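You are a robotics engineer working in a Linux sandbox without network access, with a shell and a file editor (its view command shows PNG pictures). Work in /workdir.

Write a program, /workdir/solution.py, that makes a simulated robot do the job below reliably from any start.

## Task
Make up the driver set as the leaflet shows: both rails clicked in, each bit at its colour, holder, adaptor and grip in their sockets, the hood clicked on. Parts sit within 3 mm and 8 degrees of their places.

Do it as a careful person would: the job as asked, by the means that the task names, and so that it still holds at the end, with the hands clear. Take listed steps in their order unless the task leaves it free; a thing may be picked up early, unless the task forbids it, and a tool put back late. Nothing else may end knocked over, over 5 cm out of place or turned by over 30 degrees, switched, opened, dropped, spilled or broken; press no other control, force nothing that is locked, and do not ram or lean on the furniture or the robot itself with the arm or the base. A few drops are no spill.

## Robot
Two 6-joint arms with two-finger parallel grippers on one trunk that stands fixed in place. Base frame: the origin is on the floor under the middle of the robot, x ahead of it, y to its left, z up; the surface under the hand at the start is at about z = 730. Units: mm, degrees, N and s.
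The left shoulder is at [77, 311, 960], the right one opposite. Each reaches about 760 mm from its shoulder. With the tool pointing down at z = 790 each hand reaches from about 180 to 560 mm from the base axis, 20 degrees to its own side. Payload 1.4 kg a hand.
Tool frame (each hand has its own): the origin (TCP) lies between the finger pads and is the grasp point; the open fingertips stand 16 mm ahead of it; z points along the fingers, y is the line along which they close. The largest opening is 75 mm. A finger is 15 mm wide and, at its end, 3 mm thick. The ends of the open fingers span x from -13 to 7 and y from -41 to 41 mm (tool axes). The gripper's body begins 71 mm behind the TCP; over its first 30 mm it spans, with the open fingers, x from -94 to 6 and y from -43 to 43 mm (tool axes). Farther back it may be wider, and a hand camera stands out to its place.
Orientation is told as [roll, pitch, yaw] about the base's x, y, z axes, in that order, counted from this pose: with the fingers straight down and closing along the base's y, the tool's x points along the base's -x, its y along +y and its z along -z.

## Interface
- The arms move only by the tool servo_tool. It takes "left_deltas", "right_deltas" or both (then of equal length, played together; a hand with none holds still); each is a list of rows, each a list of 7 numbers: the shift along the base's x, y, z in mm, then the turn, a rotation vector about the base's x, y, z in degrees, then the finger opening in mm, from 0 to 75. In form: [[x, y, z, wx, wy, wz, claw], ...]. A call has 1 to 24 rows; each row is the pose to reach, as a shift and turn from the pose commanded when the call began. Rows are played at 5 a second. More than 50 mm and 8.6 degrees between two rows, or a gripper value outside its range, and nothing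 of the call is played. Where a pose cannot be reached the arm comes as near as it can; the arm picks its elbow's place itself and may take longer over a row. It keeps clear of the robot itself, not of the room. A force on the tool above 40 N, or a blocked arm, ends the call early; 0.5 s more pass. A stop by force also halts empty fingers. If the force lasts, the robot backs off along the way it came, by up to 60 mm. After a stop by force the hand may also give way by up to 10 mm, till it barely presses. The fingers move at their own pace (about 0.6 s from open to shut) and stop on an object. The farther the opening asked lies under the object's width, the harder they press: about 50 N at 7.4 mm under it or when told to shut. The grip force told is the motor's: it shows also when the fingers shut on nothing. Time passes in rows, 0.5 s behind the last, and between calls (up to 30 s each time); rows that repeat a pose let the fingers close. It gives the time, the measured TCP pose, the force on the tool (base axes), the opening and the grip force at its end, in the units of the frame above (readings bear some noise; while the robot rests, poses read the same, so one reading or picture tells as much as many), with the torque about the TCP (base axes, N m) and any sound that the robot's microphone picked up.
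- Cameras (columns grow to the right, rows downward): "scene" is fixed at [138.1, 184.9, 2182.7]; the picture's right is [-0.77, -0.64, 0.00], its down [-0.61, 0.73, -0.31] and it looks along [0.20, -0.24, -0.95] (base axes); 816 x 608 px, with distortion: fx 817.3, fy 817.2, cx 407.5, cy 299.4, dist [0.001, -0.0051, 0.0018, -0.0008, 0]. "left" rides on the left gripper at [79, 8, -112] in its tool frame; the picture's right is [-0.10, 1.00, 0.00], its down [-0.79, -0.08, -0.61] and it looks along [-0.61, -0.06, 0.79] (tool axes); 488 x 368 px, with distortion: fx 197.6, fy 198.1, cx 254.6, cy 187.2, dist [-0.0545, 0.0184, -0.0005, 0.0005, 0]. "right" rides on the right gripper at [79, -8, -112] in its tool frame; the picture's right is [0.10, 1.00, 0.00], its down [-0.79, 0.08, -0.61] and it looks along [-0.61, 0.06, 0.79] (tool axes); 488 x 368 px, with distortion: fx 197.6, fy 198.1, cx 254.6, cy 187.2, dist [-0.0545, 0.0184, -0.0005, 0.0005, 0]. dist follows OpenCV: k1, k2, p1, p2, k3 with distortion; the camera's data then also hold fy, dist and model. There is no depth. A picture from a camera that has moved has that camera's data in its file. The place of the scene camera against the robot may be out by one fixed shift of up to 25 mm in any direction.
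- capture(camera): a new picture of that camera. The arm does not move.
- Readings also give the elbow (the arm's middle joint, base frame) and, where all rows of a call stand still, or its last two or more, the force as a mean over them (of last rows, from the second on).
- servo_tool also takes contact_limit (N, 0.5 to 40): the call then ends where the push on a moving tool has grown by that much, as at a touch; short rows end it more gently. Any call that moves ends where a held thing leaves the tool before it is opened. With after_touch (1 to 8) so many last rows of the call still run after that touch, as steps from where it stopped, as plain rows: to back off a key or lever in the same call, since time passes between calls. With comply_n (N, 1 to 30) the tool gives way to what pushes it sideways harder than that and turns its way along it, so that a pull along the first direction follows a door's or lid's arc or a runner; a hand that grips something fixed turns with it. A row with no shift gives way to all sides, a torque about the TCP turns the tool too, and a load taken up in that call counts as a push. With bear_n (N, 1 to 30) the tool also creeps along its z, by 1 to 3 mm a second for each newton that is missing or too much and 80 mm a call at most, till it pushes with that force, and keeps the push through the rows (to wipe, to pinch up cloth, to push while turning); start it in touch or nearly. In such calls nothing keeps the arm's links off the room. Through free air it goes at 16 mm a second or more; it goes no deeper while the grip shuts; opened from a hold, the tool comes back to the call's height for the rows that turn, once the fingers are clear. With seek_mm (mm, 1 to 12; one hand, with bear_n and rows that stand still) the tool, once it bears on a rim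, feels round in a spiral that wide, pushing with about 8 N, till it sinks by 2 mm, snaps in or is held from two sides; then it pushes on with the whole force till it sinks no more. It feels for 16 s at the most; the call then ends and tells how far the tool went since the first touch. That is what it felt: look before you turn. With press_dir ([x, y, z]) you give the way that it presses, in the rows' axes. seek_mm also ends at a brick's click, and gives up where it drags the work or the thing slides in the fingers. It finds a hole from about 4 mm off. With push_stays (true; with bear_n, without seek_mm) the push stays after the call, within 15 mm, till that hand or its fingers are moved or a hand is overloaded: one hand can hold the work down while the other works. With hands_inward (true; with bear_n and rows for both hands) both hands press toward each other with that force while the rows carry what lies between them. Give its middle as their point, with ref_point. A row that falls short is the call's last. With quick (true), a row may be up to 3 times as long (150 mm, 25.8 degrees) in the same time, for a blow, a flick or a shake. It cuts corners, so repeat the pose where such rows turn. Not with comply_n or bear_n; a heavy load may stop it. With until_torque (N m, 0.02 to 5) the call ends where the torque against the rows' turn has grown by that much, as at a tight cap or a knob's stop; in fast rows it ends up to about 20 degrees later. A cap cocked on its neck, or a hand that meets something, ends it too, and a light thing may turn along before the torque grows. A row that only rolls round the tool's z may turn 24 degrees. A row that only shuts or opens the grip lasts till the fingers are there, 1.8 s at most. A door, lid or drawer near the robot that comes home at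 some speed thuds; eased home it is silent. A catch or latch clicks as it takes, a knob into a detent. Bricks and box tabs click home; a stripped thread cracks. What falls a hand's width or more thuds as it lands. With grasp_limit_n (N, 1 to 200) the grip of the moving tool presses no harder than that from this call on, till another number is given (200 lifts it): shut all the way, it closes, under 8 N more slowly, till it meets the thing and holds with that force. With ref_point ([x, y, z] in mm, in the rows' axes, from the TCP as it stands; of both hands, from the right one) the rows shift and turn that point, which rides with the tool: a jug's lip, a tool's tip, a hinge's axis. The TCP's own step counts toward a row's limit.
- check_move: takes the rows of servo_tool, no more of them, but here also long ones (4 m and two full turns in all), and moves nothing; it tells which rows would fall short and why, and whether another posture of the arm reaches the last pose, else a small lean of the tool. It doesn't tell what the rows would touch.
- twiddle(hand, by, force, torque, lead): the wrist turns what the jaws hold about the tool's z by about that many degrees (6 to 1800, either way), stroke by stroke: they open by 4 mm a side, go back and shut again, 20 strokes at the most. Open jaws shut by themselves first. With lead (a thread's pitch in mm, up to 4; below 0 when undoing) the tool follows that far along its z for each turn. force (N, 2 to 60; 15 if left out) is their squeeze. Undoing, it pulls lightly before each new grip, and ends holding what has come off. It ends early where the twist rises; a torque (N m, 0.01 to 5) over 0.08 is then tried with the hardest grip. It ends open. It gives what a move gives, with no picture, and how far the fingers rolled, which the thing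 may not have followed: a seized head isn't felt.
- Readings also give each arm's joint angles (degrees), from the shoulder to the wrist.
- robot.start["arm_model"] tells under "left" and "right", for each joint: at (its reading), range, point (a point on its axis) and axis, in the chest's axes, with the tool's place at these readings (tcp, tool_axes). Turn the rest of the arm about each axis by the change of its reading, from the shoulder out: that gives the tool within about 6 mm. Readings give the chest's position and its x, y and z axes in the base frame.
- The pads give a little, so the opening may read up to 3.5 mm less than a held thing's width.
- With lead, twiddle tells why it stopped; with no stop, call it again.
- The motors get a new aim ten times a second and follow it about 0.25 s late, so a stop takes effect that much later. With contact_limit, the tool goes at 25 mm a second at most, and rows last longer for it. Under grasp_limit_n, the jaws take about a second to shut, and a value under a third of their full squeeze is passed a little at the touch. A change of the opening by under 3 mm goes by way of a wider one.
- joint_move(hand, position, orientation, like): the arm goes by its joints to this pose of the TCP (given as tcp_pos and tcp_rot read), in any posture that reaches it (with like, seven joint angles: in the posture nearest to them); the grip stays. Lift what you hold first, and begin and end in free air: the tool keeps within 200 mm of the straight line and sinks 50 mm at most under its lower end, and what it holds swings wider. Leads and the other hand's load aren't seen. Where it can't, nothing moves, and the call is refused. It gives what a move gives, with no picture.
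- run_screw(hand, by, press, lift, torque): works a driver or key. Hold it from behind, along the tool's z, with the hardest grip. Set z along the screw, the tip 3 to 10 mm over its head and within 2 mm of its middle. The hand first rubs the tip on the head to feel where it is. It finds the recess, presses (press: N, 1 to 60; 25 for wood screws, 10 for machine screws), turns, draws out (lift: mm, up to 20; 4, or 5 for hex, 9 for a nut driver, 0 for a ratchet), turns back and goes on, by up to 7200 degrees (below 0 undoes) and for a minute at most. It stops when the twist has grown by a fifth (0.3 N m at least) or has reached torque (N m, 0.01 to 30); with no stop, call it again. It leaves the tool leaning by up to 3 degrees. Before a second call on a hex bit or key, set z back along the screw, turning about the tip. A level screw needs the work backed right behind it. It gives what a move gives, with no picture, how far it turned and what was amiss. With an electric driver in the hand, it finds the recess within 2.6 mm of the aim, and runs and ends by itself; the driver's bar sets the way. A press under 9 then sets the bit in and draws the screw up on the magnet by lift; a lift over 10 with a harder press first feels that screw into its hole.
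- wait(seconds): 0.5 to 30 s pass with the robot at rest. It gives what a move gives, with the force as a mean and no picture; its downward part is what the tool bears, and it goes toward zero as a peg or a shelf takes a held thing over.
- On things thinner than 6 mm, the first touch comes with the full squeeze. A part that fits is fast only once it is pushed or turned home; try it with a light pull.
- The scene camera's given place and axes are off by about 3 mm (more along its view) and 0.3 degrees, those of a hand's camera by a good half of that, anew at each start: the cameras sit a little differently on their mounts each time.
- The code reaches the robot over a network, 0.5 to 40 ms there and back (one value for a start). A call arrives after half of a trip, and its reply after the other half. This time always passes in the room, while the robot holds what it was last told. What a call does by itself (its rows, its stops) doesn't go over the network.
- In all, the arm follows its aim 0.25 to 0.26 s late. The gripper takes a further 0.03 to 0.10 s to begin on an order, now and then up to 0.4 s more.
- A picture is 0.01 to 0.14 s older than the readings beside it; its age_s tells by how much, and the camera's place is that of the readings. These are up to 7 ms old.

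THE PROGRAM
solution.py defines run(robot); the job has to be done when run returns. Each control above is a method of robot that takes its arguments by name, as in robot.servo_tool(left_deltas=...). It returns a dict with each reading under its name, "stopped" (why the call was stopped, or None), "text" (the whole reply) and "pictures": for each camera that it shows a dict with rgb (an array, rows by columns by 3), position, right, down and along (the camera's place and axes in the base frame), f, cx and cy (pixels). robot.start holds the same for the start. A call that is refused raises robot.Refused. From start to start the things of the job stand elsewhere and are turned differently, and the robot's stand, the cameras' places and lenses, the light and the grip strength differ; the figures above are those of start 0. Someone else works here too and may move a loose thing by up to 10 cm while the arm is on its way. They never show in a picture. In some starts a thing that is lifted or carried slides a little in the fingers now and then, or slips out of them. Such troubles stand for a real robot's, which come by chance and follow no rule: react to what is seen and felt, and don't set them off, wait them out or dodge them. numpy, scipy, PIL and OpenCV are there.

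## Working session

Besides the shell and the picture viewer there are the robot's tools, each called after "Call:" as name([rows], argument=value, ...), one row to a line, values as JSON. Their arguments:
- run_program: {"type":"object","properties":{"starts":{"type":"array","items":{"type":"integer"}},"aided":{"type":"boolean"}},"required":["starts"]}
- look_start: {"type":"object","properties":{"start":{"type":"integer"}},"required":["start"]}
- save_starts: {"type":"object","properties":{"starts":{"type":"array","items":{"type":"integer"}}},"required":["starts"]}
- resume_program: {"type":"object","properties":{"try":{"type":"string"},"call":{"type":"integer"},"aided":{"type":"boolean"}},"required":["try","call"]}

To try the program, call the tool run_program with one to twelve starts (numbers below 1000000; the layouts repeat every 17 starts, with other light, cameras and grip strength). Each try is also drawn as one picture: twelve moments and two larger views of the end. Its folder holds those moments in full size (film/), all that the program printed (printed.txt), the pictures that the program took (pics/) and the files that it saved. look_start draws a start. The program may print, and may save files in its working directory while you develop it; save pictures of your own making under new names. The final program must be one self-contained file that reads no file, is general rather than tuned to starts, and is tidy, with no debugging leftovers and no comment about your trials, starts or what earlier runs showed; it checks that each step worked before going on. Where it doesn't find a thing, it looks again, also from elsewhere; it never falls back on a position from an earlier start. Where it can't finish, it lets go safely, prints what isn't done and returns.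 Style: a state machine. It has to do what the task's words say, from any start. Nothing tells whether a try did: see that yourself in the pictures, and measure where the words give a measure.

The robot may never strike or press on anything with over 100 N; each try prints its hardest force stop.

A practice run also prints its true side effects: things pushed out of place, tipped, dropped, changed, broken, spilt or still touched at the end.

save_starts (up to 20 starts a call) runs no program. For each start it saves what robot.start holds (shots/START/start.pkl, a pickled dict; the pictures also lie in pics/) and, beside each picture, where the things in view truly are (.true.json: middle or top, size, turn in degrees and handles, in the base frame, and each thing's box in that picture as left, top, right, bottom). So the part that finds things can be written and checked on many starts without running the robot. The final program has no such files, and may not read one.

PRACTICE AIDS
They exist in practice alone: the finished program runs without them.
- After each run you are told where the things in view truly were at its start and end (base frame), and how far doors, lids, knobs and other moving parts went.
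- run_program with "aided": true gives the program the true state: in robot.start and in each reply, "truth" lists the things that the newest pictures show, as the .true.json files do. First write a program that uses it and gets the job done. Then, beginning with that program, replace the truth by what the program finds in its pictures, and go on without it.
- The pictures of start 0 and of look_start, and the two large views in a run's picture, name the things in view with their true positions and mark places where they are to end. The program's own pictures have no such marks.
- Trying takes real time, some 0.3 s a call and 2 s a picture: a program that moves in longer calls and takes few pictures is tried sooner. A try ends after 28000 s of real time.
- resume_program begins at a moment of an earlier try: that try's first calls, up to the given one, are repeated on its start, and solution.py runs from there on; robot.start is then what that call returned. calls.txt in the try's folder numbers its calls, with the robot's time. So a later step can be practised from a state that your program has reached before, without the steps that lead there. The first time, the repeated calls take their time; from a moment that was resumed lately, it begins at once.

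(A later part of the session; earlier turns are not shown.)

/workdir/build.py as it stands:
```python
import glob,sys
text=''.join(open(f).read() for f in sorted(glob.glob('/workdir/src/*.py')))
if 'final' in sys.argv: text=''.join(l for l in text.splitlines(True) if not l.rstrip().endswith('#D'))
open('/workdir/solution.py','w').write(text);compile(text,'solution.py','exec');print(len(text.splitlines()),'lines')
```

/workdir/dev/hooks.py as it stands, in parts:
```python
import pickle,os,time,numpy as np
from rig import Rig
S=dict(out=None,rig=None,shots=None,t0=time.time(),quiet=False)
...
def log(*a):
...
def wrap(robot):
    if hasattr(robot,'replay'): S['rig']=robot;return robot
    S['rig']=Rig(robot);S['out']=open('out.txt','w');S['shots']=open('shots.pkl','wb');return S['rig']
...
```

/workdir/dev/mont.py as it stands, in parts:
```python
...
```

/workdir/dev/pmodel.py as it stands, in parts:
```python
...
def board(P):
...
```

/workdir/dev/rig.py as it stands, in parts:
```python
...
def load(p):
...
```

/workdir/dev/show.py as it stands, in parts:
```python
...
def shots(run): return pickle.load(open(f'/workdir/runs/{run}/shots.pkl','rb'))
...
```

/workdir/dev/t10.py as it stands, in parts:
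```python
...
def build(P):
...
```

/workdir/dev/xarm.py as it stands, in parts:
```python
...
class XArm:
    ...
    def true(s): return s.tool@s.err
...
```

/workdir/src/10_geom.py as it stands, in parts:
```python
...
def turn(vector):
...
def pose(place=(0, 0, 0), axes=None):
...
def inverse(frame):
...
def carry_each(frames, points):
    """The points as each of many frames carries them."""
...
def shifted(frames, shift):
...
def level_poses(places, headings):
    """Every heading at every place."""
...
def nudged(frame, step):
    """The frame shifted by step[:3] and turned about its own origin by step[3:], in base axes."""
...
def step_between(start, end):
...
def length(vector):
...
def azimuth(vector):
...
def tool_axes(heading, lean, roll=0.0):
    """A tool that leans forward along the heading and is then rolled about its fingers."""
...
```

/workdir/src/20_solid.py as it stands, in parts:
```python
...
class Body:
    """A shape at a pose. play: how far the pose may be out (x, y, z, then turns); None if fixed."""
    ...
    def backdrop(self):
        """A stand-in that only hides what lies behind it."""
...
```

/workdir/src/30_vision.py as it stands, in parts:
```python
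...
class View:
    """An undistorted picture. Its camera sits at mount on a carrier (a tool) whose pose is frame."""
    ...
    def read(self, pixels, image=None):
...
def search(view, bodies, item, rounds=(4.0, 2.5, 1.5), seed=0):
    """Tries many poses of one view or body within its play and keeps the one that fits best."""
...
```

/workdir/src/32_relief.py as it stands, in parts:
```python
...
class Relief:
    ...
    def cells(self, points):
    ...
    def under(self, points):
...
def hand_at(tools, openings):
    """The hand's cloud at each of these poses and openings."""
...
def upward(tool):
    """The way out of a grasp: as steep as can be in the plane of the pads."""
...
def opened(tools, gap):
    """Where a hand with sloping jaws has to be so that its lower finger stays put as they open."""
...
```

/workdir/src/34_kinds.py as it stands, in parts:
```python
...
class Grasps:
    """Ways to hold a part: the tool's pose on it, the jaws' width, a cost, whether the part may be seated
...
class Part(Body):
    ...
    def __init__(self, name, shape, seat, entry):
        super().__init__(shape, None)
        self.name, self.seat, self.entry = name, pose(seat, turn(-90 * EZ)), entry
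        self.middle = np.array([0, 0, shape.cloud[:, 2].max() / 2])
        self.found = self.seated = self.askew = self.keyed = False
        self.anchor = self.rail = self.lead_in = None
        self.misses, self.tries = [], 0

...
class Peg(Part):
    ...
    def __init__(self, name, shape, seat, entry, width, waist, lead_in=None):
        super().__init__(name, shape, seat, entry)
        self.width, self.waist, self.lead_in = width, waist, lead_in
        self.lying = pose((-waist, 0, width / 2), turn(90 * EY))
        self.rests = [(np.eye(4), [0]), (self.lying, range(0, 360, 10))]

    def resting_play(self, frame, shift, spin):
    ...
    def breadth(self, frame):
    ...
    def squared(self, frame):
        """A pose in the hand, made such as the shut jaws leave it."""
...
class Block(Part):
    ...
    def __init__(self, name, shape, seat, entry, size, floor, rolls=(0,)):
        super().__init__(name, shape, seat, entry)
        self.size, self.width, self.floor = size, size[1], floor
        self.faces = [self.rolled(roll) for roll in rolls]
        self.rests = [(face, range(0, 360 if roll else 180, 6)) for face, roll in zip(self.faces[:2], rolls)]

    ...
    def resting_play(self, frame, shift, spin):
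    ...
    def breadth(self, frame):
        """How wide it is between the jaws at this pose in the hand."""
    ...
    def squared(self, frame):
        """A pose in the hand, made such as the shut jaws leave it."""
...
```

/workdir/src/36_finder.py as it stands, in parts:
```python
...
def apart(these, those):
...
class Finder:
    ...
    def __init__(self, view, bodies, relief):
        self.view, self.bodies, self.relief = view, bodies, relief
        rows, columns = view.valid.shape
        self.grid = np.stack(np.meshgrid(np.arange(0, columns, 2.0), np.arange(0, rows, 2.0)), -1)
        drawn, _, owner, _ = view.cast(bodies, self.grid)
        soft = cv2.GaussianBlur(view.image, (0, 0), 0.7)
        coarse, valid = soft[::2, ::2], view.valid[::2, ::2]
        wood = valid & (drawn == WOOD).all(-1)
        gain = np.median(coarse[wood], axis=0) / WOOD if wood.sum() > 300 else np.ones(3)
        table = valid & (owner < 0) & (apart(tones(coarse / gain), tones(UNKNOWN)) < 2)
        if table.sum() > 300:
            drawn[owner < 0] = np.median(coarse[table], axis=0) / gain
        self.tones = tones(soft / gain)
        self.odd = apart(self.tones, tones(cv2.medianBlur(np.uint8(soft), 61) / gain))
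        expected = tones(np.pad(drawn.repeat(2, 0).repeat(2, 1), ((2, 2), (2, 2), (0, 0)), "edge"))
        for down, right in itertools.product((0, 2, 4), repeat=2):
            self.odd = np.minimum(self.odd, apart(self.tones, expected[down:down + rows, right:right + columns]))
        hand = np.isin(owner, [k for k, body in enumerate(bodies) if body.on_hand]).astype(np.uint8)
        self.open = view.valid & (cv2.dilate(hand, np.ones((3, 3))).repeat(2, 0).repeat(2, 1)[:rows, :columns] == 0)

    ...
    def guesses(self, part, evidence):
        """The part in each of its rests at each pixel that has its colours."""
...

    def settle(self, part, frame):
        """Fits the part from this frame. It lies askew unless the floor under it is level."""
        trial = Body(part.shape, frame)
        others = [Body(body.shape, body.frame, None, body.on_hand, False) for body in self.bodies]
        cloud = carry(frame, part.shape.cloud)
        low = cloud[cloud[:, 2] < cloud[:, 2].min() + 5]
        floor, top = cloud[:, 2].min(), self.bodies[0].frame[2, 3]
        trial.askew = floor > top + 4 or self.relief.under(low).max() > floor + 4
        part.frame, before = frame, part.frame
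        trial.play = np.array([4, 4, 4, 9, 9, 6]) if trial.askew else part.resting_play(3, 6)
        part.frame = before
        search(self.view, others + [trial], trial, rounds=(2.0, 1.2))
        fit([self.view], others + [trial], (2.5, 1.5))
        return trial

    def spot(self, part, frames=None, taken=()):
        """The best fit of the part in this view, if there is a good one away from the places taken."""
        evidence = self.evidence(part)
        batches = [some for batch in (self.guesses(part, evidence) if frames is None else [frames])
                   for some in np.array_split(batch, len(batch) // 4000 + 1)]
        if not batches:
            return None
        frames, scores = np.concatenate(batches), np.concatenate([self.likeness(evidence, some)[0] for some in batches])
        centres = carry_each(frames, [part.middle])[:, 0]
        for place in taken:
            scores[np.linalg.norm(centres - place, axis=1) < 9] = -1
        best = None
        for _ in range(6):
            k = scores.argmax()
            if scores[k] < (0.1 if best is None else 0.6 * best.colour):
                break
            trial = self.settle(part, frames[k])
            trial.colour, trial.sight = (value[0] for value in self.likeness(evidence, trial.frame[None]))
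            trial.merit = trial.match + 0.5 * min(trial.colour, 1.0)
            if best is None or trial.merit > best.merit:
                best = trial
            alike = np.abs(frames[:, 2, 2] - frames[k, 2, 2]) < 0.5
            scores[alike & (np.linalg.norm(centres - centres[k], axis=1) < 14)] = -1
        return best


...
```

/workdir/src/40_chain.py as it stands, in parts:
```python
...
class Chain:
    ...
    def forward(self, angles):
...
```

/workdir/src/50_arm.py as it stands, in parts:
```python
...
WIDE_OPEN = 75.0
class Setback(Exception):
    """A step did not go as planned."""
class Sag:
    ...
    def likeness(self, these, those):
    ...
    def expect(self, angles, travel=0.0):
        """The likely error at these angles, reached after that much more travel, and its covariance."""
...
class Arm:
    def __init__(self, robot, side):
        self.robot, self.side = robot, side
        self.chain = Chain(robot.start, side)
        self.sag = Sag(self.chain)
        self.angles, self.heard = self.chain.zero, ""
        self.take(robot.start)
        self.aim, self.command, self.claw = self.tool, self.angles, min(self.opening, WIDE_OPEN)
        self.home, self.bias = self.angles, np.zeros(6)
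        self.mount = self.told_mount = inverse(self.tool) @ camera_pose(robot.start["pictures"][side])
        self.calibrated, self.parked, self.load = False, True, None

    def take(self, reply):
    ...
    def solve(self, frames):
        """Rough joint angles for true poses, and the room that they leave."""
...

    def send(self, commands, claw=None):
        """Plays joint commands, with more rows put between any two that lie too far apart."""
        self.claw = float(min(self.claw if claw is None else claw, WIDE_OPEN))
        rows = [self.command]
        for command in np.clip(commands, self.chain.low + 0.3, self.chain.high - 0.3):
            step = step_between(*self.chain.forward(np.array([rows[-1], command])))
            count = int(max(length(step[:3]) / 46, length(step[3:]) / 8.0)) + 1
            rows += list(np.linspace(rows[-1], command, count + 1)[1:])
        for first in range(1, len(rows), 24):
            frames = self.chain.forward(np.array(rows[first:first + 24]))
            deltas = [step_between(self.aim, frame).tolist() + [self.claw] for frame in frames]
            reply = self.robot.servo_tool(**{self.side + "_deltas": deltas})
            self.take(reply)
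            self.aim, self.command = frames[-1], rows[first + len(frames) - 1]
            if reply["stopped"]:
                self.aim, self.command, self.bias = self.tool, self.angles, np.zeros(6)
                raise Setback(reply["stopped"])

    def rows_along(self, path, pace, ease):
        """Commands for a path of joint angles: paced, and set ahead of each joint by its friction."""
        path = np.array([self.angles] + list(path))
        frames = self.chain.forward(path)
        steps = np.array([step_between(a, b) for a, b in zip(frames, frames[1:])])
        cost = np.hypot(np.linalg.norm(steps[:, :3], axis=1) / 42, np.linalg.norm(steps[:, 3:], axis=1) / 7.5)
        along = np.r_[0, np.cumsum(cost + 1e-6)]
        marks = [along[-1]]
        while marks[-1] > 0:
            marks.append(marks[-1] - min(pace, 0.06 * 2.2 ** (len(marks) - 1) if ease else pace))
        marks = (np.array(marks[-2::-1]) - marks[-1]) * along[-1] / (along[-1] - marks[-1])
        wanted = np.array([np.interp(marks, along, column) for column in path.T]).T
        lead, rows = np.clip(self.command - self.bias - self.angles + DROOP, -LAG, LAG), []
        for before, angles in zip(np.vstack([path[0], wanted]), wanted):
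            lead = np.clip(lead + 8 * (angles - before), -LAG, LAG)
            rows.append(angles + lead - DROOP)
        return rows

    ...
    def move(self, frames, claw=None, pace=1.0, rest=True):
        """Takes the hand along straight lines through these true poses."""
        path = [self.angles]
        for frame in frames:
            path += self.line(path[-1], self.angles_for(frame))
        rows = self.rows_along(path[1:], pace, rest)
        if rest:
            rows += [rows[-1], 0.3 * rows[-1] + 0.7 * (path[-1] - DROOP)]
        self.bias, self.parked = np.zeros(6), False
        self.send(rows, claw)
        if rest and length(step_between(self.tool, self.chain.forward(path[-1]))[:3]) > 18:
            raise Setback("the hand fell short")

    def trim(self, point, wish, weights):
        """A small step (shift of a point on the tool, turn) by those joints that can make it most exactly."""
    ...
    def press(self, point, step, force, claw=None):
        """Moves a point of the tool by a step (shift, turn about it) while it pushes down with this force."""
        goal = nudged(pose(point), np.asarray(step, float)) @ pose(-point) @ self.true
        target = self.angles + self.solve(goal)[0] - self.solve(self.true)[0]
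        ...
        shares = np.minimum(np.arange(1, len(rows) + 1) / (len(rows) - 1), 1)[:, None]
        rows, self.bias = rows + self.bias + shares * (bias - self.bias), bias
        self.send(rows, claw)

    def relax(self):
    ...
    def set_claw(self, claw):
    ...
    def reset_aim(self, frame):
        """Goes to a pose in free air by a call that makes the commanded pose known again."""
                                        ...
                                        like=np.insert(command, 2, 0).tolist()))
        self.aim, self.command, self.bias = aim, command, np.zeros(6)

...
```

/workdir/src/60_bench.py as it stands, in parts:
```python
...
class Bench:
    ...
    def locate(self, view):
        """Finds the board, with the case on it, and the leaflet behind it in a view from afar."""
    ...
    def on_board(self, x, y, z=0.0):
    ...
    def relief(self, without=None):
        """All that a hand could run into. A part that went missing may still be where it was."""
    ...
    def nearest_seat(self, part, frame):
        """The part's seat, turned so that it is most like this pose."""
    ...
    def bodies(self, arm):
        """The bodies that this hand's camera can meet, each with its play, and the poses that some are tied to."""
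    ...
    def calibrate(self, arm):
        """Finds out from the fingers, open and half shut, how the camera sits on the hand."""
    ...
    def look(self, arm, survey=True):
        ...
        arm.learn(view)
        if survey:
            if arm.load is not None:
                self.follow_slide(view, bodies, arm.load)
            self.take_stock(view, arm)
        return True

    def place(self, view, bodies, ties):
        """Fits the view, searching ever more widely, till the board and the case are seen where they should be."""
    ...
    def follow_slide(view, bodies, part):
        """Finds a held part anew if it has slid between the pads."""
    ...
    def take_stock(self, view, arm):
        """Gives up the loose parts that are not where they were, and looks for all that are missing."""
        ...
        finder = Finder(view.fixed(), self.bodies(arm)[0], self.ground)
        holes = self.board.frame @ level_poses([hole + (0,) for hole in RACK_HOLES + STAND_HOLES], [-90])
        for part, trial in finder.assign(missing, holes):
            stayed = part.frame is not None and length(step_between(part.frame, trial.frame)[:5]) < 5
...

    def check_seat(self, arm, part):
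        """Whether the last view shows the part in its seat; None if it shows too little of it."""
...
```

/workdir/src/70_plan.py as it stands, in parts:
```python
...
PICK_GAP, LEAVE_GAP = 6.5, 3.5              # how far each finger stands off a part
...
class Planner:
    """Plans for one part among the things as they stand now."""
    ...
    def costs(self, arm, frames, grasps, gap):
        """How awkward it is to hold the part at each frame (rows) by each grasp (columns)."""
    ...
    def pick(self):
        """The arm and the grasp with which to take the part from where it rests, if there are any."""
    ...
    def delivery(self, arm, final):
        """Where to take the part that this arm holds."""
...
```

```bash
cd /workdir; python3 - <<'E'
def sub(f,a,b):
    s=open(f).read();assert s.count(a)==1,(f,a);open(f,'w').write(s.replace(a,b))
f='src/50_arm.py'
s=open(f).read();a=s.index('    def send(self');b=s.index('    def rows_along')
s=s[:a]+'''    def send(self, commands, claws=None):
        """Plays joint commands, with more rows put between any two that lie too far apart."""
        claws = np.broadcast_to(self.claw if claws is None else claws, len(commands)).clip(0, WIDE_OPEN)
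        rows = [(self.command, self.claw)]
        for command, claw in zip(np.clip(commands, self.chain.low + 0.3, self.chain.high - 0.3), claws):
            step = step_between(*self.chain.forward(np.array([rows[-1][0], command])))
            count = int(max(length(step[:3]) / 46, length(step[3:]) / 8.0)) + 1
            rows += [(between, float(claw)) for between in np.linspace(rows[-1][0], command, count + 1)[1:]]
        for first in range(1, len(rows), 24):
            some = rows[first:first + 24]
            deltas = [step_between(self.aim, self.chain.forward(command)).tolist() + [claw] for command, claw in some]
            reply = self.robot.servo_tool(**{self.side + "_deltas": deltas})
            self.take(reply)
            self.command, self.claw = some[-1]
            if reply["stopped"]:
                self.command, self.bias, self.adrift = self.angles, np.zeros(6), True
                raise Setback(reply["stopped"])

'''+s[b:]
s=s.replace("self.aim, self.command, self.claw = self.tool, self.angles, min(self.opening, WIDE_OPEN)","self.command, self.claw = self.angles, min(self.opening, WIDE_OPEN)")
s=s.replace("step_between(self.aim, self.chain.forward(command)).tolist() + [claw] for command, claw in some]","step_between(aim, self.chain.forward(command)).tolist() + [claw] for command, claw in some]")
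s=s.replace("            some = rows[first:first + 24]\n","            some, aim = rows[first:first + 24], self.chain.forward(self.command)\n")
s=s.replace("self.aim, self.command, self.bias = aim, command, np.zeros(6)","self.command, self.bias, self.adrift = command, np.zeros(6), False")
s=s.replace("self.calibrated, self.parked, self.load = False, True, None","self.calibrated, self.adrift, self.parked, self.load = False, False, True, None")
s=s.replace('''            raise Setback("the hand fell short")''','''            self.adrift = True
            raise Setback("the hand fell short")''')
s=s.replace('''        rows, self.bias = rows + self.bias + shares * (bias - self.bias), bias
        self.send(rows, claw)''','''        rows, self.bias = rows + self.bias + shares * (bias - self.bias), bias
        self.send(rows, None if claw is None else np.r_[self.claw, np.linspace(self.claw, claw, len(rows))[1:]])''')
s=s.replace("np.r_[self.claw, np.linspace(self.claw, claw, len(rows))[1:]]","np.interp(range(len(rows)), (1, len(rows) - 2), (self.claw, claw))")
s=s.replace("        self.send(rows, None if claw is None else np.interp(range(len(rows)), (1, len(rows) - 2), (self.claw, claw)))","""        self.send(rows, None if claw is None else np.interp(range(len(rows)), (0, len(rows) - 2), (self.claw, claw)))""")
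open(f,'w').write(s)
f='src/60_bench.py'
sub(f,'''        if survey:
            if arm.load is not None:
                self.follow_slide(view, bodies, arm.load)
            self.take_stock(view, arm)''','''        if arm.load is not None and (survey or arm.load.match < 0.45):
            self.follow_slide(view, bodies, arm.load)
        if survey:
            self.take_stock(view, arm)''')
f='src/36_finder.py'
s=open(f).read();s=s[:s.index('    def settle(self')]
s+='''    def settle(self, part, frame):
        """Fits the part from this frame. It lies askew unless the floor under it is level."""
        trial, others = Body(part.shape, frame), [body.backdrop() for body in self.bodies]
        cloud = carry(frame, part.shape.cloud)
        low = cloud[cloud[:, 2] < cloud[:, 2].min() + 5]
        floor, top = cloud[:, 2].min(), self.bodies[0].frame[2, 3]
        trial.in_hole = np.linalg.norm(self.holes[:, :3, 3] - frame[:3, 3], axis=1).min() < 0.1
        trial.askew = not trial.in_hole and (floor > top + 4 or self.relief.under(low).max() > floor + 4)
        trial.play = np.array([4, 4, 4, 9, 9, 6]) if trial.askew else part.resting_play(frame, 3, 6)
        if trial.in_hole:
            trial.play = part.resting_play(frame, 0.7, 1)
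        else:
            search(self.view, others + [trial], trial, rounds=(2.0, 1.2))
        fit([self.view], others + [trial], (2.5, 1.5))
        return trial

    def spot(self, part):
        """The best fit of the part in this view."""
        evidence = self.evidence(part)
        batches = [some for batch in self.guesses(part, evidence)
                   for some in np.array_split(batch, len(batch) // 4000 + 1)]
        frames = np.concatenate([self.holes] + batches)
        scores = np.concatenate([self.likeness(evidence, some)[0] for some in [self.holes] + batches])
        scores[:len(self.holes)] += 0.3 if part.lead_in else -9
        centres = carry_each(frames, [part.middle])[:, 0]
        best = None
        for _ in range(5):
            k = scores.argmax()
            if scores[k] < (0.1 if best is None else 0.6 * best.colour):
                break
            trial = self.settle(part, frames[k])
            trial.colour, trial.sight = (value[0] for value in self.likeness(evidence, trial.frame[None]))
            trial.merit = trial.match + 0.5 * min(trial.colour, 1.0)
            if best is None or trial.merit > best.merit:
                best = trial
            alike = np.abs(frames[:, 2, 2] - frames[k, 2, 2]) < 0.5
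            scores[alike & (np.linalg.norm(centres - centres[k], axis=1) < 14)] = -1
        return best

    def assign(self, parts):
        return []


LENIENT = np.float32([0.7, 0.55, 0.55, 0.55])
SIGHT = 420.0
'''
s=s.replace('''        self.view, self.bodies, self.relief = view, bodies, relief
''','''        self.view, self.bodies, self.relief = view, bodies, relief
        self.holes = bodies[0].frame @ level_poses([hole + (0,) for hole in RACK_HOLES + STAND_HOLES], [-90])
''')
open(f,'w').write(s)
f='src/60_bench.py'
sub(f,'''        holes = self.board.frame @ level_poses([hole + (0,) for hole in RACK_HOLES + STAND_HOLES], [-90])
''','')
sub(f,'finder.assign(missing, holes)','finder.assign(missing)')
sub('src/34_kinds.py','self.anchor = self.rail = self.lead_in = None','self.anchor = self.rail = self.lead_in = self.lost_at = None')
E
cat > src/80_hands.py <<'E'


# ---------------------------------------------------------------------------------------------
# Moves over the bench. One hand works at a time; the other waits where it began.
# ---------------------------------------------------------------------------------------------

LEVEL = 80.0                                # over the board: higher than any part stands
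RUN_IN = 18.0                               # the last stretch to a grasp, which runs between the pads


class Hands:
    def __init__(self, robot, bench):
        self.bench = bench
        self.arms = [Arm(robot, "left"), Arm(robot, "right")]

    def lack(self, arm, tools):
        """How much higher the hand would have to be at each pose to pass over everything with its load."""
        points = hand_at(tools, [WIDE_OPEN if arm.load is None else arm.opening])
        if arm.load is not None:
            points = np.concatenate([points, carry_each(tools @ arm.load.frame, arm.load.shape.cloud)], axis=1)
        ground = self.bench.ground
        floor = np.maximum(ground.grades[(3, *ground.cells(points))], self.bench.top + LEVEL)
        return (floor - points[..., 2]).max(1).clip(0)

    def way_out(self, arm, tool):
        """The poses by which a hand leaves this one for free air, if it isn't there yet."""
        if self.lack(arm, tool[None])[0] < 8:
            return [tool]
        clear = shifted(tool, RUN_IN * (upward(tool) if arm.load is None else EZ))
        return [clear, shifted(clear, EZ * self.lack(arm, clear[None])[0])]

    def rise(self, arm):
        way = self.way_out(arm, arm.true)
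        if len(way) > 1:
            arm.move(way, pace=0.45)

    def descend(self, arm, tool):
        clear, over = (self.way_out(arm, tool) * 2)[:2]
        arm.move([shifted(clear, EZ * max(over[2, 3] - clear[2, 3] - 14, 0)), clear, tool], pace=0.45)

    def travel(self, arm, tool, claw=None):
        """Takes a hand through free air to above this pose."""
        for other in self.arms:
            if other is not arm:
                self.park(other)
        self.cross(arm, self.way_out(arm, tool)[-1], claw)

    def cross(self, arm, goal, claw):
        self.rise(arm)
        first, last = arm.solve(np.array([arm.true, goal]))[0]
        between = np.linspace(first, last, int(np.abs(last - first).max() / 10) + 3)
        frames = shifted(arm.chain.forward(between), arm.sag.shift)
        lack = self.lack(arm, frames)
        lack = np.maximum(lack[1:-1], 0.6 * np.maximum(lack[2:], lack[:-2]))
        arm.move(list(shifted(frames[1:-1], np.outer(lack, EZ))) + [goal], claw)

    def park(self, arm):
        if not arm.parked:
            home = arm.chain.forward(arm.home)
            self.cross(arm, nudged(home, arm.sag.expect(arm.home)[0]), None if arm.load else WIDE_OPEN)
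            arm.parked = True

    def look_at(self, point, height=105.0, roll=0.0):
        """Looks at a point with the hand that does so best, from as steep as can be. Tells which it was."""
        options = []
        for arm, lean in itertools.product(self.arms, (12, 22, 32, 42, 52)):
            axes = tool_axes(azimuth(point - arm.chain.shoulder), lean, roll)
            tool = pose(point + axes[:, 2] * height / axes[2, 2], axes)
            cost = lean + 6 * arm.parked + length(point - arm.chain.shoulder) / 15
            options.append((cost + 20 * max(25 - arm.solve(tool)[1], 0), arm, tool))
        _, arm, tool = min(options, key=lambda option: option[0])
        self.travel(arm, tool, WIDE_OPEN)
        if not arm.calibrated:
            self.bench.calibrate(arm)
        return arm if self.bench.look(arm) else None

    def look(self, arm, survey=True):
        """Looks from where the hand is; from a little higher if that tells nothing."""
        if not self.bench.look(arm, survey):
            arm.move([shifted(arm.true, 4 * EZ)], pace=0.3)
            if not self.bench.look(arm, survey):
                raise Setback("the picture does not tell where the hand is")

    def align(self, arm, goal, point, weights, near, trims):
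        """Looks and trims till a point of the tool is near enough to where the goal has it. Tells the rest."""
        while True:
            self.look(arm, survey=False)
            tip, wish = carry(arm.true, point), step_between(arm.true, goal())
            wish[:3] = carry(goal(), point) - tip
            log("  align", wish, length(wish * weights))  #D
            trims -= 1
            if length(wish * weights) < near or trims < 0 or not arm.trim(tip, wish, weights):
                return length(wish * weights)
E
cat > src/90_job.py <<'E'


# ---------------------------------------------------------------------------------------------
# The job, as a state machine: each state is a method that returns the next state.
# ---------------------------------------------------------------------------------------------

State = enum.Enum("State", "SURVEY CHOOSE FIND APPROACH GRASP CARRY LINE_UP SLIP_IN CLICK_IN SET_DOWN LET_GO "
                           "RECOVER INSPECT FINISH DONE")

SURVEY = [(10, 220), (130, 70), (0, -100), (120, -240), (-60, -330)]       # points to look at, on the board
TOUR = [(x, y) for x in (-140, 10, 160) for y in range(-420, 421, 140)]
GRASP_WEIGHTS = np.array([0.7, 0.7, 0.7, 0.25, 0.25, 0.15])                 # how much each kind of error matters
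MOST_TRIES, MOST_STATES = 14, 700


class Job:
    def __init__(self, robot):
        self.robot, self.bench = robot, Bench()
        self.hands = Hands(robot, self.bench)
        self.parts, self.hood = self.bench.parts, self.bench.parts[-1]
        self.part = self.arm = self.grasp_row = self.way = None
        self.final = self.inspected = self.in_seat = False

    def run(self):
        state = State.SURVEY
        for count in itertools.count():
            if count == MOST_STATES:
                state = State.FINISH
            if state is State.DONE or count > MOST_STATES + 5:
                break
            log(state.name, self.part and self.part.name, self.arm and self.arm.side)  #D
            try:
                state = getattr(self, state.name.lower())()
            except (Setback, self.robot.Refused) as trouble:
                log("SETBACK", trouble)  #D
                state = State.RECOVER
        undone = [part.name for part in self.parts if not part.seated]
        print("Not in place: " + ", ".join(undone) if undone else "The set is made up.")

    def planner(self):
        return Planner(self.bench, self.hands.arms, self.part)

    def survey(self):
        """Finds the board from afar, then the parts from near by."""
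        picture = self.robot.start["pictures"]["scene"]
        for _ in range(3):
            if self.bench.locate(View(picture)):
                break
            self.robot.wait(seconds=1)
            picture = self.robot.capture(camera="scene")["pictures"]["scene"]
        else:
            return State.DONE
        for x, y in SURVEY:
            self.hands.look_at(self.bench.on_board(x, y))
        return State.CHOOSE

    def choose(self):
        """Takes up the next part in the leaflet's order. The hood goes on only over a whole set."""
        waiting = [part for part in self.parts if not part.seated]
        possible = [part for part in waiting if part.tries < MOST_TRIES and (part.rail is None or part.rail.seated)
                    and (part is not self.hood or len(waiting) == 1)]
        if not possible:
            return State.FINISH
        self.part = possible[0]
        if self.part is self.hood and not self.inspected:
            return State.INSPECT
        return State.APPROACH if self.part.found else State.FIND

    def find(self):
        """Looks for the part where it was last, around there, and then all over the table."""
        part, bench = self.part, self.bench
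        part.tries += 1
        last = part.lost_at if part.frame is None else part.centre
        points = [bench.on_board(x, y) for x, y in TOUR]
        if last is not None:
            last = np.r_[last[:2], bench.top]
            points.sort(key=lambda point: length(point - last))
            points = [last] + [last + turn(EZ * angle) @ (75, 0, 0) for angle in (45, 135, 225, 315)] + points
        for point in points:
            self.hands.look_at(point, 105 + 25 * (part.tries % 2), (0, 30, -30)[part.searches % 3])
            if part.found:
                return State.CHOOSE
        part.tries, part.searches = part.tries + 3, part.searches + 1
        return State.CHOOSE

    def approach(self):
        """Brings a hand over the part and makes sure that it is still there and can be taken as planned."""
        part = self.part
        part.tries += 1
        choice = self.planner().pick()
        if choice is None:
            part.found = False
            return State.CHOOSE
        self.arm, self.grasp_row = choice
        tool, width, _, self.final, _ = self.grasp_row
        planned = part.frame
        log("  pick", self.arm.side, describe(part.frame @ tool), self.final, self.arm.solve(part.frame @ tool)[1])  #D
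        self.hands.travel(self.arm, opened(planned @ tool, PICK_GAP), width + 2 * PICK_GAP)
        self.hands.look(self.arm)
        if not part.found or length(step_between(planned, part.frame)) > 14:
            return State.CHOOSE
        lifted = shifted(part.frame, EZ)[None]
        free = np.isfinite(self.planner().costs(self.arm, lifted, Grasps([self.grasp_row]), PICK_GAP)).all()
        return State.GRASP if free else State.CHOOSE

    def grasp(self):
        """Shuts the jaws on the part and lifts it. A finger that has to reach the floor feels for it."""
        arm, part, (tool, width, *_) = self.arm, self.part, self.grasp_row
        part.misses.append((arm.side, tool))

        def goal():
            return opened(part.frame @ tool, PICK_GAP)

        self.hands.descend(arm, goal())
        if self.hands.align(arm, goal, np.zeros(3), GRASP_WEIGHTS, 1.0, 3) > 4:
            raise Setback("the hand did not get to the part")
        points = hand_at(goal()[None], [arm.claw])[0]
        push = 1.5 * ((points[:, 2] - self.bench.ground.under(points)).min() < 1.5)
        closing = step_between(goal(), part.frame @ tool)
        if push:
            arm.press(arm.true[:3, 3], np.r_[-0.25 * closing[:2], -1.5, 0, 0, 0], push)
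        if length(closing) > 2:
            arm.press(arm.true[:3, 3], closing, push, width)
        arm.set_claw(0)
        part.frame = part.anchor = part.squared(inverse(arm.true) @ part.frame)
        part.on_hand, part.askew, arm.load = True, False, part
        log("  shut", arm.opening, part.frame[:3, 3])  #D
        self.check_load()
        self.hands.rise(arm)
        self.check_load()
        self.hands.look(arm)
        part.misses.pop()
        return State.CARRY

    def check_load(self):
        arm, part = self.arm, self.arm.load
        if arm.opening < part.breadth(part.frame) - 6:
            part.lost_at, part.frame, arm.load = arm.true[:3, 3], None, None
            part.on_hand = part.found = part.keyed = False
            raise Setback("the jaws are empty")

    def carry(self):
        """Takes the part over its seat, or over a place where it can be taken anew."""
        arm, part = self.arm, self.part
        self.way = self.planner().delivery(arm, self.final and part.tries < MOST_TRIES)
        planned = part.frame
        log("  way", self.way.cost, "seat" if self.way.rest is None else carry(inverse(self.bench.board.frame), self.way.rest[:3, 3]), describe(self.way.release @ inverse(planned)), arm.solve(self.way.release @ inverse(planned))[1])  #D
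        self.hands.travel(arm, self.way.release @ inverse(planned))
        self.check_load()
        self.hands.look(arm)
        if length(step_between(planned, part.frame)) > 3.5:
            return State.CARRY
        return State.LINE_UP if self.way.rest is None else State.SET_DOWN

    def seat(self):
        return self.bench.nearest_seat(self.part, self.way.release)

    def to_go(self):
        """The step from where the held part is to its seat."""
        return step_between(self.arm.true @ self.part.frame, self.seat())

    def line_up(self):
        """Brings the part's foot just over the rim of its place."""
        arm, part = self.arm, self.part

        def goal(over=1.5):
            return shifted(self.seat(), EZ * (part.entry + over)) @ inverse(part.frame)

        self.hands.descend(arm, goal(3.5))
        if self.hands.align(arm, goal, part.frame[:3, 3], part.weights, 0.5, 4) > 2.5:
            raise Setback("the part did not get over its place")
        return State.SLIP_IN if isinstance(part, Peg) else State.CLICK_IN

    def push(self, down, force, twist=0.0):
        """Pushes the held part down its seat's axis and tells how high over the seat it is then."""
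        arm, part, step = self.arm, self.part, self.to_go()
        step[2], step[5] = -down, step[5] if isinstance(part, Block) else twist
        arm.press((arm.true @ part.frame)[:3, 3], step, force)
        self.check_load()
        if force < 12:
            self.bench.look(arm, survey=False)
        log("  push", down, force, twist, "->", -self.to_go(), arm.force, arm.heard)  #D
        return -self.to_go()[2]

    def slip_in(self):
        """Lets a round part into its hole; a six-sided foot that sticks is twisted till it drops."""
        part = self.part
        height = self.push(6, 1)
        if height > part.entry - 0.7:
            height = self.push(2, 2)
            if height > part.entry - 0.7:
                raise Setback("the part stands on the rim")
        twists = self.planner().twists(self.arm)
        for _ in range(len(twists) + 3):
            before, height = height, self.push(min(height + 1, 14), 3)
            while height > max(before - 1.5, 2.2) and twists:
                height = self.push(2, 3, twists.pop(0))
            if height < 2.2:
                self.in_seat = True
                return State.LET_GO
        raise Setback("the part does not go down")

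    def click_in(self):
        """Presses a rail or the hood ever harder till it clicks, rocking it if it doesn't."""
        arm, part = self.arm, self.part
        arm.heard = ""
        height = self.push(-self.to_go()[2] + 0.5, 2)
        if height > 3.5 and "snap" not in arm.heard:
            height = self.push(height, 3)
        for force, along in ((6, 0), (10, 0), (15, 0), (21, 0), (27, 0), (20, 0.15), (20, -0.15), (30, 0)):
            if "snap" in arm.heard or height > 3.5:
                break
            arm.press(carry(arm.true @ part.frame, (along * part.size[0], 0, 0)), np.zeros(6), force)
            log("  press", force, along, arm.force, arm.heard)  #D
        if "snap" not in arm.heard:
            raise Setback("the part did not click")
        self.in_seat = True
        return State.LET_GO

    def set_down(self):
        """Stands the part on open ground, from where it is taken anew."""
        arm, part = self.arm, self.part

        def goal():
            return shifted(self.way.release, 1.5 * EZ) @ inverse(part.frame)

        self.hands.descend(arm, goal())
        self.hands.align(arm, goal, part.frame[:3, 3], np.array([0.2, 0.2, 0.3, 0.6, 0.6, 0.1]), 0.8, 2)
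        low = carry(arm.true @ part.frame, part.shape.cloud)[:, 2].min() - self.bench.ground.under(self.way.rest[:3, 3])
        arm.press(arm.true[:3, 3], (0, 0, -low - 0.5, 0, 0, 0), 1)
        return State.LET_GO

    def let_go(self):
        """Opens the jaws, draws the hand back and looks whether the part has stayed."""
        arm, part = self.arm, self.part
        arm.relax()
        frame, claw = arm.true @ part.frame, part.breadth(part.frame) + 2 * LEAVE_GAP
        part.seated = part.found = self.in_seat
        part.frame = frame if part.seated else pose(np.r_[frame[:2, 3], self.way.rest[2, 3]], self.way.rest[:3, :3])
        part.on_hand, part.misses, arm.load, self.in_seat = False, [], None, False
        arm.set_claw(claw)
        self.hands.rise(arm)
        if self.bench.look(arm) and part.seated and self.bench.check_seat(arm, part) is False and isinstance(part, Peg):
            part.seated = part.found = False
        return State.CHOOSE

    def recover(self):
        """Gets the hands back into free air after a setback, and finds out whether the part is still held."""
        if self.part is not None:
            self.part.tries += 1
        for arm in self.hands.arms:
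            if arm.adrift:
                arm.reset_aim(shifted(arm.true, 3 * EZ))
            if arm.load is not None:
                arm.set_claw(0)
                self.check_load()
            elif not arm.parked and self.part is not None:
                arm.set_claw(max(arm.claw, self.part.width + 2 * LEAVE_GAP))
            self.hands.rise(arm)
        if self.arm is None or self.arm.load is None:
            return State.CHOOSE
        self.final = self.final and self.part.tries % 4 != 0
        self.bench.look(self.arm)
        return State.CARRY

    def inspect(self):
        """Looks the set over from both ends before the hood goes on."""
        pegs = [part for part in self.parts if isinstance(part, Peg)]
        verdicts = {part: [] for part in pegs}
        for y in (50, -50):
            arm = self.hands.look_at(self.bench.on_board(0, y), 95)
            for part in pegs if arm else []:
                verdicts[part].append(self.bench.check_seat(arm, part))
        for part in pegs:
            if False in verdicts[part] and True not in verdicts[part]:
                part.seated = part.found = False
        self.inspected = all(part.seated for part in pegs)
        return State.CHOOSE

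    def finish(self):
        """Leaves both hands empty and clear of the bench."""
        for arm in self.hands.arms:
            self.hands.park(arm)
        return State.DONE


def run(robot):
    robot = wrap(robot)  #D
    Job(robot).run()
    finish()  #D
def describe(T): return "l%d t%d" % (np.degrees(np.arctan2(-T[2, 0], -T[2, 2])), np.degrees(np.arcsin(T[2, 1])))  #D
E
python3 - <<'E'
def sub(f,a,b):
    s=open(f).read();assert s.count(a)==1,(f,a);open(f,'w').write(s.replace(a,b))
f='src/34_kinds.py'
sub(f,'self.misses, self.tries = [], 0','self.misses, self.tries, self.searches = [], 0, 0')
sub(f,'''        self.width, self.waist, self.lead_in = width, waist, lead_in
''','''        self.width, self.waist, self.lead_in = width, waist, lead_in
        self.weights = np.array([1, 1, 0.3, 0.25, 0.25, 0.12 if lead_in else 0.02])
''')
sub(f,'''        self.size, self.width, self.floor = size, size[1], floor
''','''        self.size, self.width, self.floor = size, size[1], floor
        self.weights = np.array([1, 0.8, 0.3, size[0] / 250, 0.3, size[0] / 140])
''')
f='src/70_plan.py'
s=open(f).read()
s+='''
    def twists(self, arm):
        """Steps by which the held part can be twisted in its hole: first the way with more room, then back."""
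        frame, angles = arm.true @ self.part.frame, np.arange(8, 57, 8)
        grasp = Grasps([(inverse(self.part.frame), self.part.width, 0.0, True, False)])
        rooms = []
        for sense in (1, -1):
            frames = frame @ level_poses([(0, 0, 0)], sense * angles)
            rooms.append((int(np.cumprod(np.isfinite(self.costs(arm, frames, grasp, 0.0)[:, 0])).sum()), sense))
        (less, _), (more, sense) = sorted(rooms)
        return [8 * sense] * more + [-8 * sense] * (more + min(less, 7 - more))
'''
open(f,'w').write(s)
E
python3 build.py
python3 - <<'E'
s=open('/workdir/solution.py').read()
s=s.replace("""            self.hands.look_at(self.bench.on_board(x, y))
        return State.CHOOSE""","""            self.hands.look_at(self.bench.on_board(x, y))
        for x,y in ((-130,-330),(-120,0),(150,-80),(30,300)): self.hands.look_at(self.bench.on_board(x, y),95,20)
        return State.DONE""")
open('/workdir/solution.py','w').write(s)
E
```

```text
1971 lines
```

Call:
run_program(starts=[4,8], aided=true)

```text
start 4: the program crashed; ended at 0 s after 0 calls; force stops 0; side effects: none; picture: runs/013_start4/film.png
truly, at the start (base frame, mm): red collar bit middle [510.0, 180.0, 765.0], turned -90.0 degrees; orange collar bit middle [450.0, 140.0, 765.0], turned -90.0 degrees; yellow collar bit middle [510.0, 100.0, 765.0], turned -90.0 degrees; green collar bit middle [450.0, 220.0, 765.0], turned -90.0 degrees; blue collar bit middle [450.0, 100.0, 765.0], turned -90.0 degrees; purple collar bit middle [510.0, 140.0, 765.0], turned -90.0 degrees; pink collar bit middle [450.0, 180.0, 765.0], turned -90.0 degrees; white collar bit middle [510.0, 220.0, 765.0], turned -90.0 degrees; silver bit holder middle [435.0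, -315.0, 767.0], turned -90.0 degrees; gold socket adaptor middle [405.0, -264.0, 762.0], turned -170.0 degrees; stubby grip middle [365.0, -507.0, 740.0], turned 1.0 degrees; bit rail middle [570.0, -20.0, 747.0], turned -90.0 degrees; bit rail middle [639.0, -223.0, 747.0], turned 40.0 degrees; clear hood middle [503.0, -445.0, 770.0], turned 83.0 degrees; driver case middle [470.0, -80.0, 749.0], turned -90.0 degrees; driver set board middle [510.0, -80.0, 742.0], turned -90.0 degrees
truly, at the end (base frame, mm): red collar bit middle [510.0, 180.0, 765.0], turned -90.0 degrees; orange collar bit middle [450.0, 140.0, 765.0], turned -90.0 degrees; yellow collar bit middle [510.0, 100.0, 765.0], turned -90.0 degrees; green collar bit middle [450.0, 220.0, 765.0], turned -90.0 degrees; blue collar bit middle [450.0, 100.0, 765.0], turned -90.0 degrees; purple collar bit middle [510.0, 140.0, 765.0], turned -90.0 degrees; pink collar bit middle [450.0, 180.0, 765.0], turned -90.0 degrees; white collar bit middle [510.0, 220.0, 765.0], turned -90.0 degrees; silver bit holder middle [435.0, -315.0, 767.0], turned -90.0 degrees; gold socket adaptor middle [405.0, -264.0, 762.0], turned -170.0 degrees; stubby grip middle [365.0, -507.0, 740.0], turned 1.0 degrees; bit rail middle [570.0, -20.0, 747.0], turned -90.0 degrees; bit rail middle [639.0, -223.0, 747.0], turned 40.0 degrees; clear hood middle [503.0, -445.0, 770.0], turned 83.0 degrees; driver case middle [470.0, -80.0, 749.0], turned -90.0 degrees; driver set board middle [510.0, -80.0, 742.0], turned -90.0 degrees
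Traceback (most recent call last):
  File "solution.py", line 1970, in run
    Job(robot).run()
    ~~~~~~~~~~~~~~^^
  File "solution.py", line 1711, in run
    log(state.name, self.part and self.part.name, self.arm and self.arm.side)  #D
    ~~~^^^^^^^^^^^^^^^^^^^^^^^^^^^^^^^^^^^^^^^^^^^^^^^^^^^^^^^^^^^^^^^^^^^^^^
  File "/workdir/dev/hooks.py", line 10, in log
    r=S['rig'];line=('%d '%r.n if r else '')+' '.join(fmt(x) for x in a)
                     ~~~~~^~~~
TypeError: %d format: a real number is required, not function

start 8: the program crashed; ended at 0 s after 0 calls; force stops 0; side effects: none; picture: runs/013_start8/film.png
truly, at the start (base frame, mm): red collar bit middle [510.0, 180.0, 765.0], turned -90.0 degrees; orange collar bit middle [450.0, 140.0, 765.0], turned -90.0 degrees; yellow collar bit middle [510.0, 100.0, 765.0], turned -90.0 degrees; green collar bit middle [450.0, 220.0, 765.0], turned -90.0 degrees; blue collar bit middle [450.0, 100.0, 765.0], turned -90.0 degrees; purple collar bit middle [510.0, 140.0, 765.0], turned -90.0 degrees; pink collar bit middle [450.0, 180.0, 765.0], turned -90.0 degrees; white collar bit middle [510.0, 220.0, 765.0], turned -90.0 degrees; silver bit holder middle [435.0, -315.0, 767.0], turned -90.0 degrees; gold socket adaptor middle [457.0, -231.0, 762.0], turned -36.0 degrees; stubby grip middle [379.0, -408.0, 765.0], turned 50.0 degrees; bit rail middle [673.0, -21.0, 738.0], turned -92.0 degrees; bit rail middle [605.0, -118.0, 747.0], turned -56.0 degrees; clear hood middle [530.0, -335.0, 770.0], turned -90.0 degrees; driver case middle [470.0, -80.0, 749.0], turned -90.0 degrees; driver set board middle [510.0, -80.0, 742.0], turned -90.0 degrees
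truly, at the end (base frame, mm): red collar bit middle [510.0, 180.0, 765.0], turned -90.0 degrees; orange collar bit middle [450.0, 140.0, 765.0], turned -90.0 degrees; yellow collar bit middle [510.0, 100.0, 765.0], turned -90.0 degrees; green collar bit middle [450.0, 220.0, 765.0], turned -90.0 degrees; blue collar bit middle [450.0, 100.0, 765.0], turned -90.0 degrees; purple collar bit middle [510.0, 140.0, 765.0], turned -90.0 degrees; pink collar bit middle [450.0, 180.0, 765.0], turned -90.0 degrees; white collar bit middle [510.0, 220.0, 765.0], turned -90.0 degrees; silver bit holder middle [435.0, -315.0, 767.0], turned -90.0 degrees; gold socket adaptor middle [457.0, -231.0, 762.0], turned -36.0 degrees; stubby grip middle [379.0, -408.0, 765.0], turned 50.0 degrees; bit rail middle [673.0, -21.0, 738.0], turned -92.0 degrees; bit rail middle [605.0, -118.0, 747.0], turned -56.0 degrees; clear hood middle [530.0, -335.0, 770.0], turned -90.0 degrees; driver case middle [470.0, -80.0, 749.0], turned -90.0 degrees; driver set board middle [510.0, -80.0, 742.0], turned -90.0 degrees
Traceback (most recent call last):
  File "solution.py", line 1970, in run
    Job(robot).run()
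    ~~~~~~~~~~~~~~^^
  File "solution.py", line 1711, in run
    log(state.name, self.part and self.part.name, self.arm and self.arm.side)  #D
    ~~~^^^^^^^^^^^^^^^^^^^^^^^^^^^^^^^^^^^^^^^^^^^^^^^^^^^^^^^^^^^^^^^^^^^^^^
  File "/workdir/dev/hooks.py", line 10, in log
    r=S['rig'];line=('%d '%r.n if r else '')+' '.join(fmt(x) for x in a)
                     ~~~~~^~~~
TypeError: %d format: a real number is required, not function
```

```bash
cd /workdir; sed -i "s/if hasattr(robot,'replay'):/if isinstance(robot,Replay):/; s/from rig import Rig/from rig import Rig,Replay/" dev/hooks.py; rm -rf runs/013_*; cd dev; cat > /tmp/q.py <<'E'
import sys;sys.path.insert(0,'/workdir/dev')
from lib import *
class R:
    Refused=KeyError
    def __init__(s): s.start=pickle.load(open('/workdir/shots/4/start.pkl','rb'))
    def servo_tool(s,**k): print(np.array(list(k.values())[0])[::3]);raise SystemExit
Job(R()).run()
E
python3 /tmp/q.py
```

```text
SURVEY None None
board [471.1 -57.4 733.8] 0.56
leaflet [234.3 -10.0 -10.0 -0.19 0.82 -0.38] 0.91
[[  20.5    -6.61   -7.6     0.2    -0.79   -0.84   75.  ]
 [ 101.06  -60.45  -41.98    0.55   -4.16   -5.68   75.  ]
 [ 165.36 -151.85  -83.19   -0.05   -7.73  -11.24   75.  ]
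 [ 195.1  -259.7  -125.51   -1.97  -10.88  -16.39   75.  ]
 [ 198.09 -299.16 -140.63   -2.81  -11.86  -18.13   75.  ]
 [ 196.46 -297.6  -136.72   -2.35  -12.02  -18.47   75.  ]]
```

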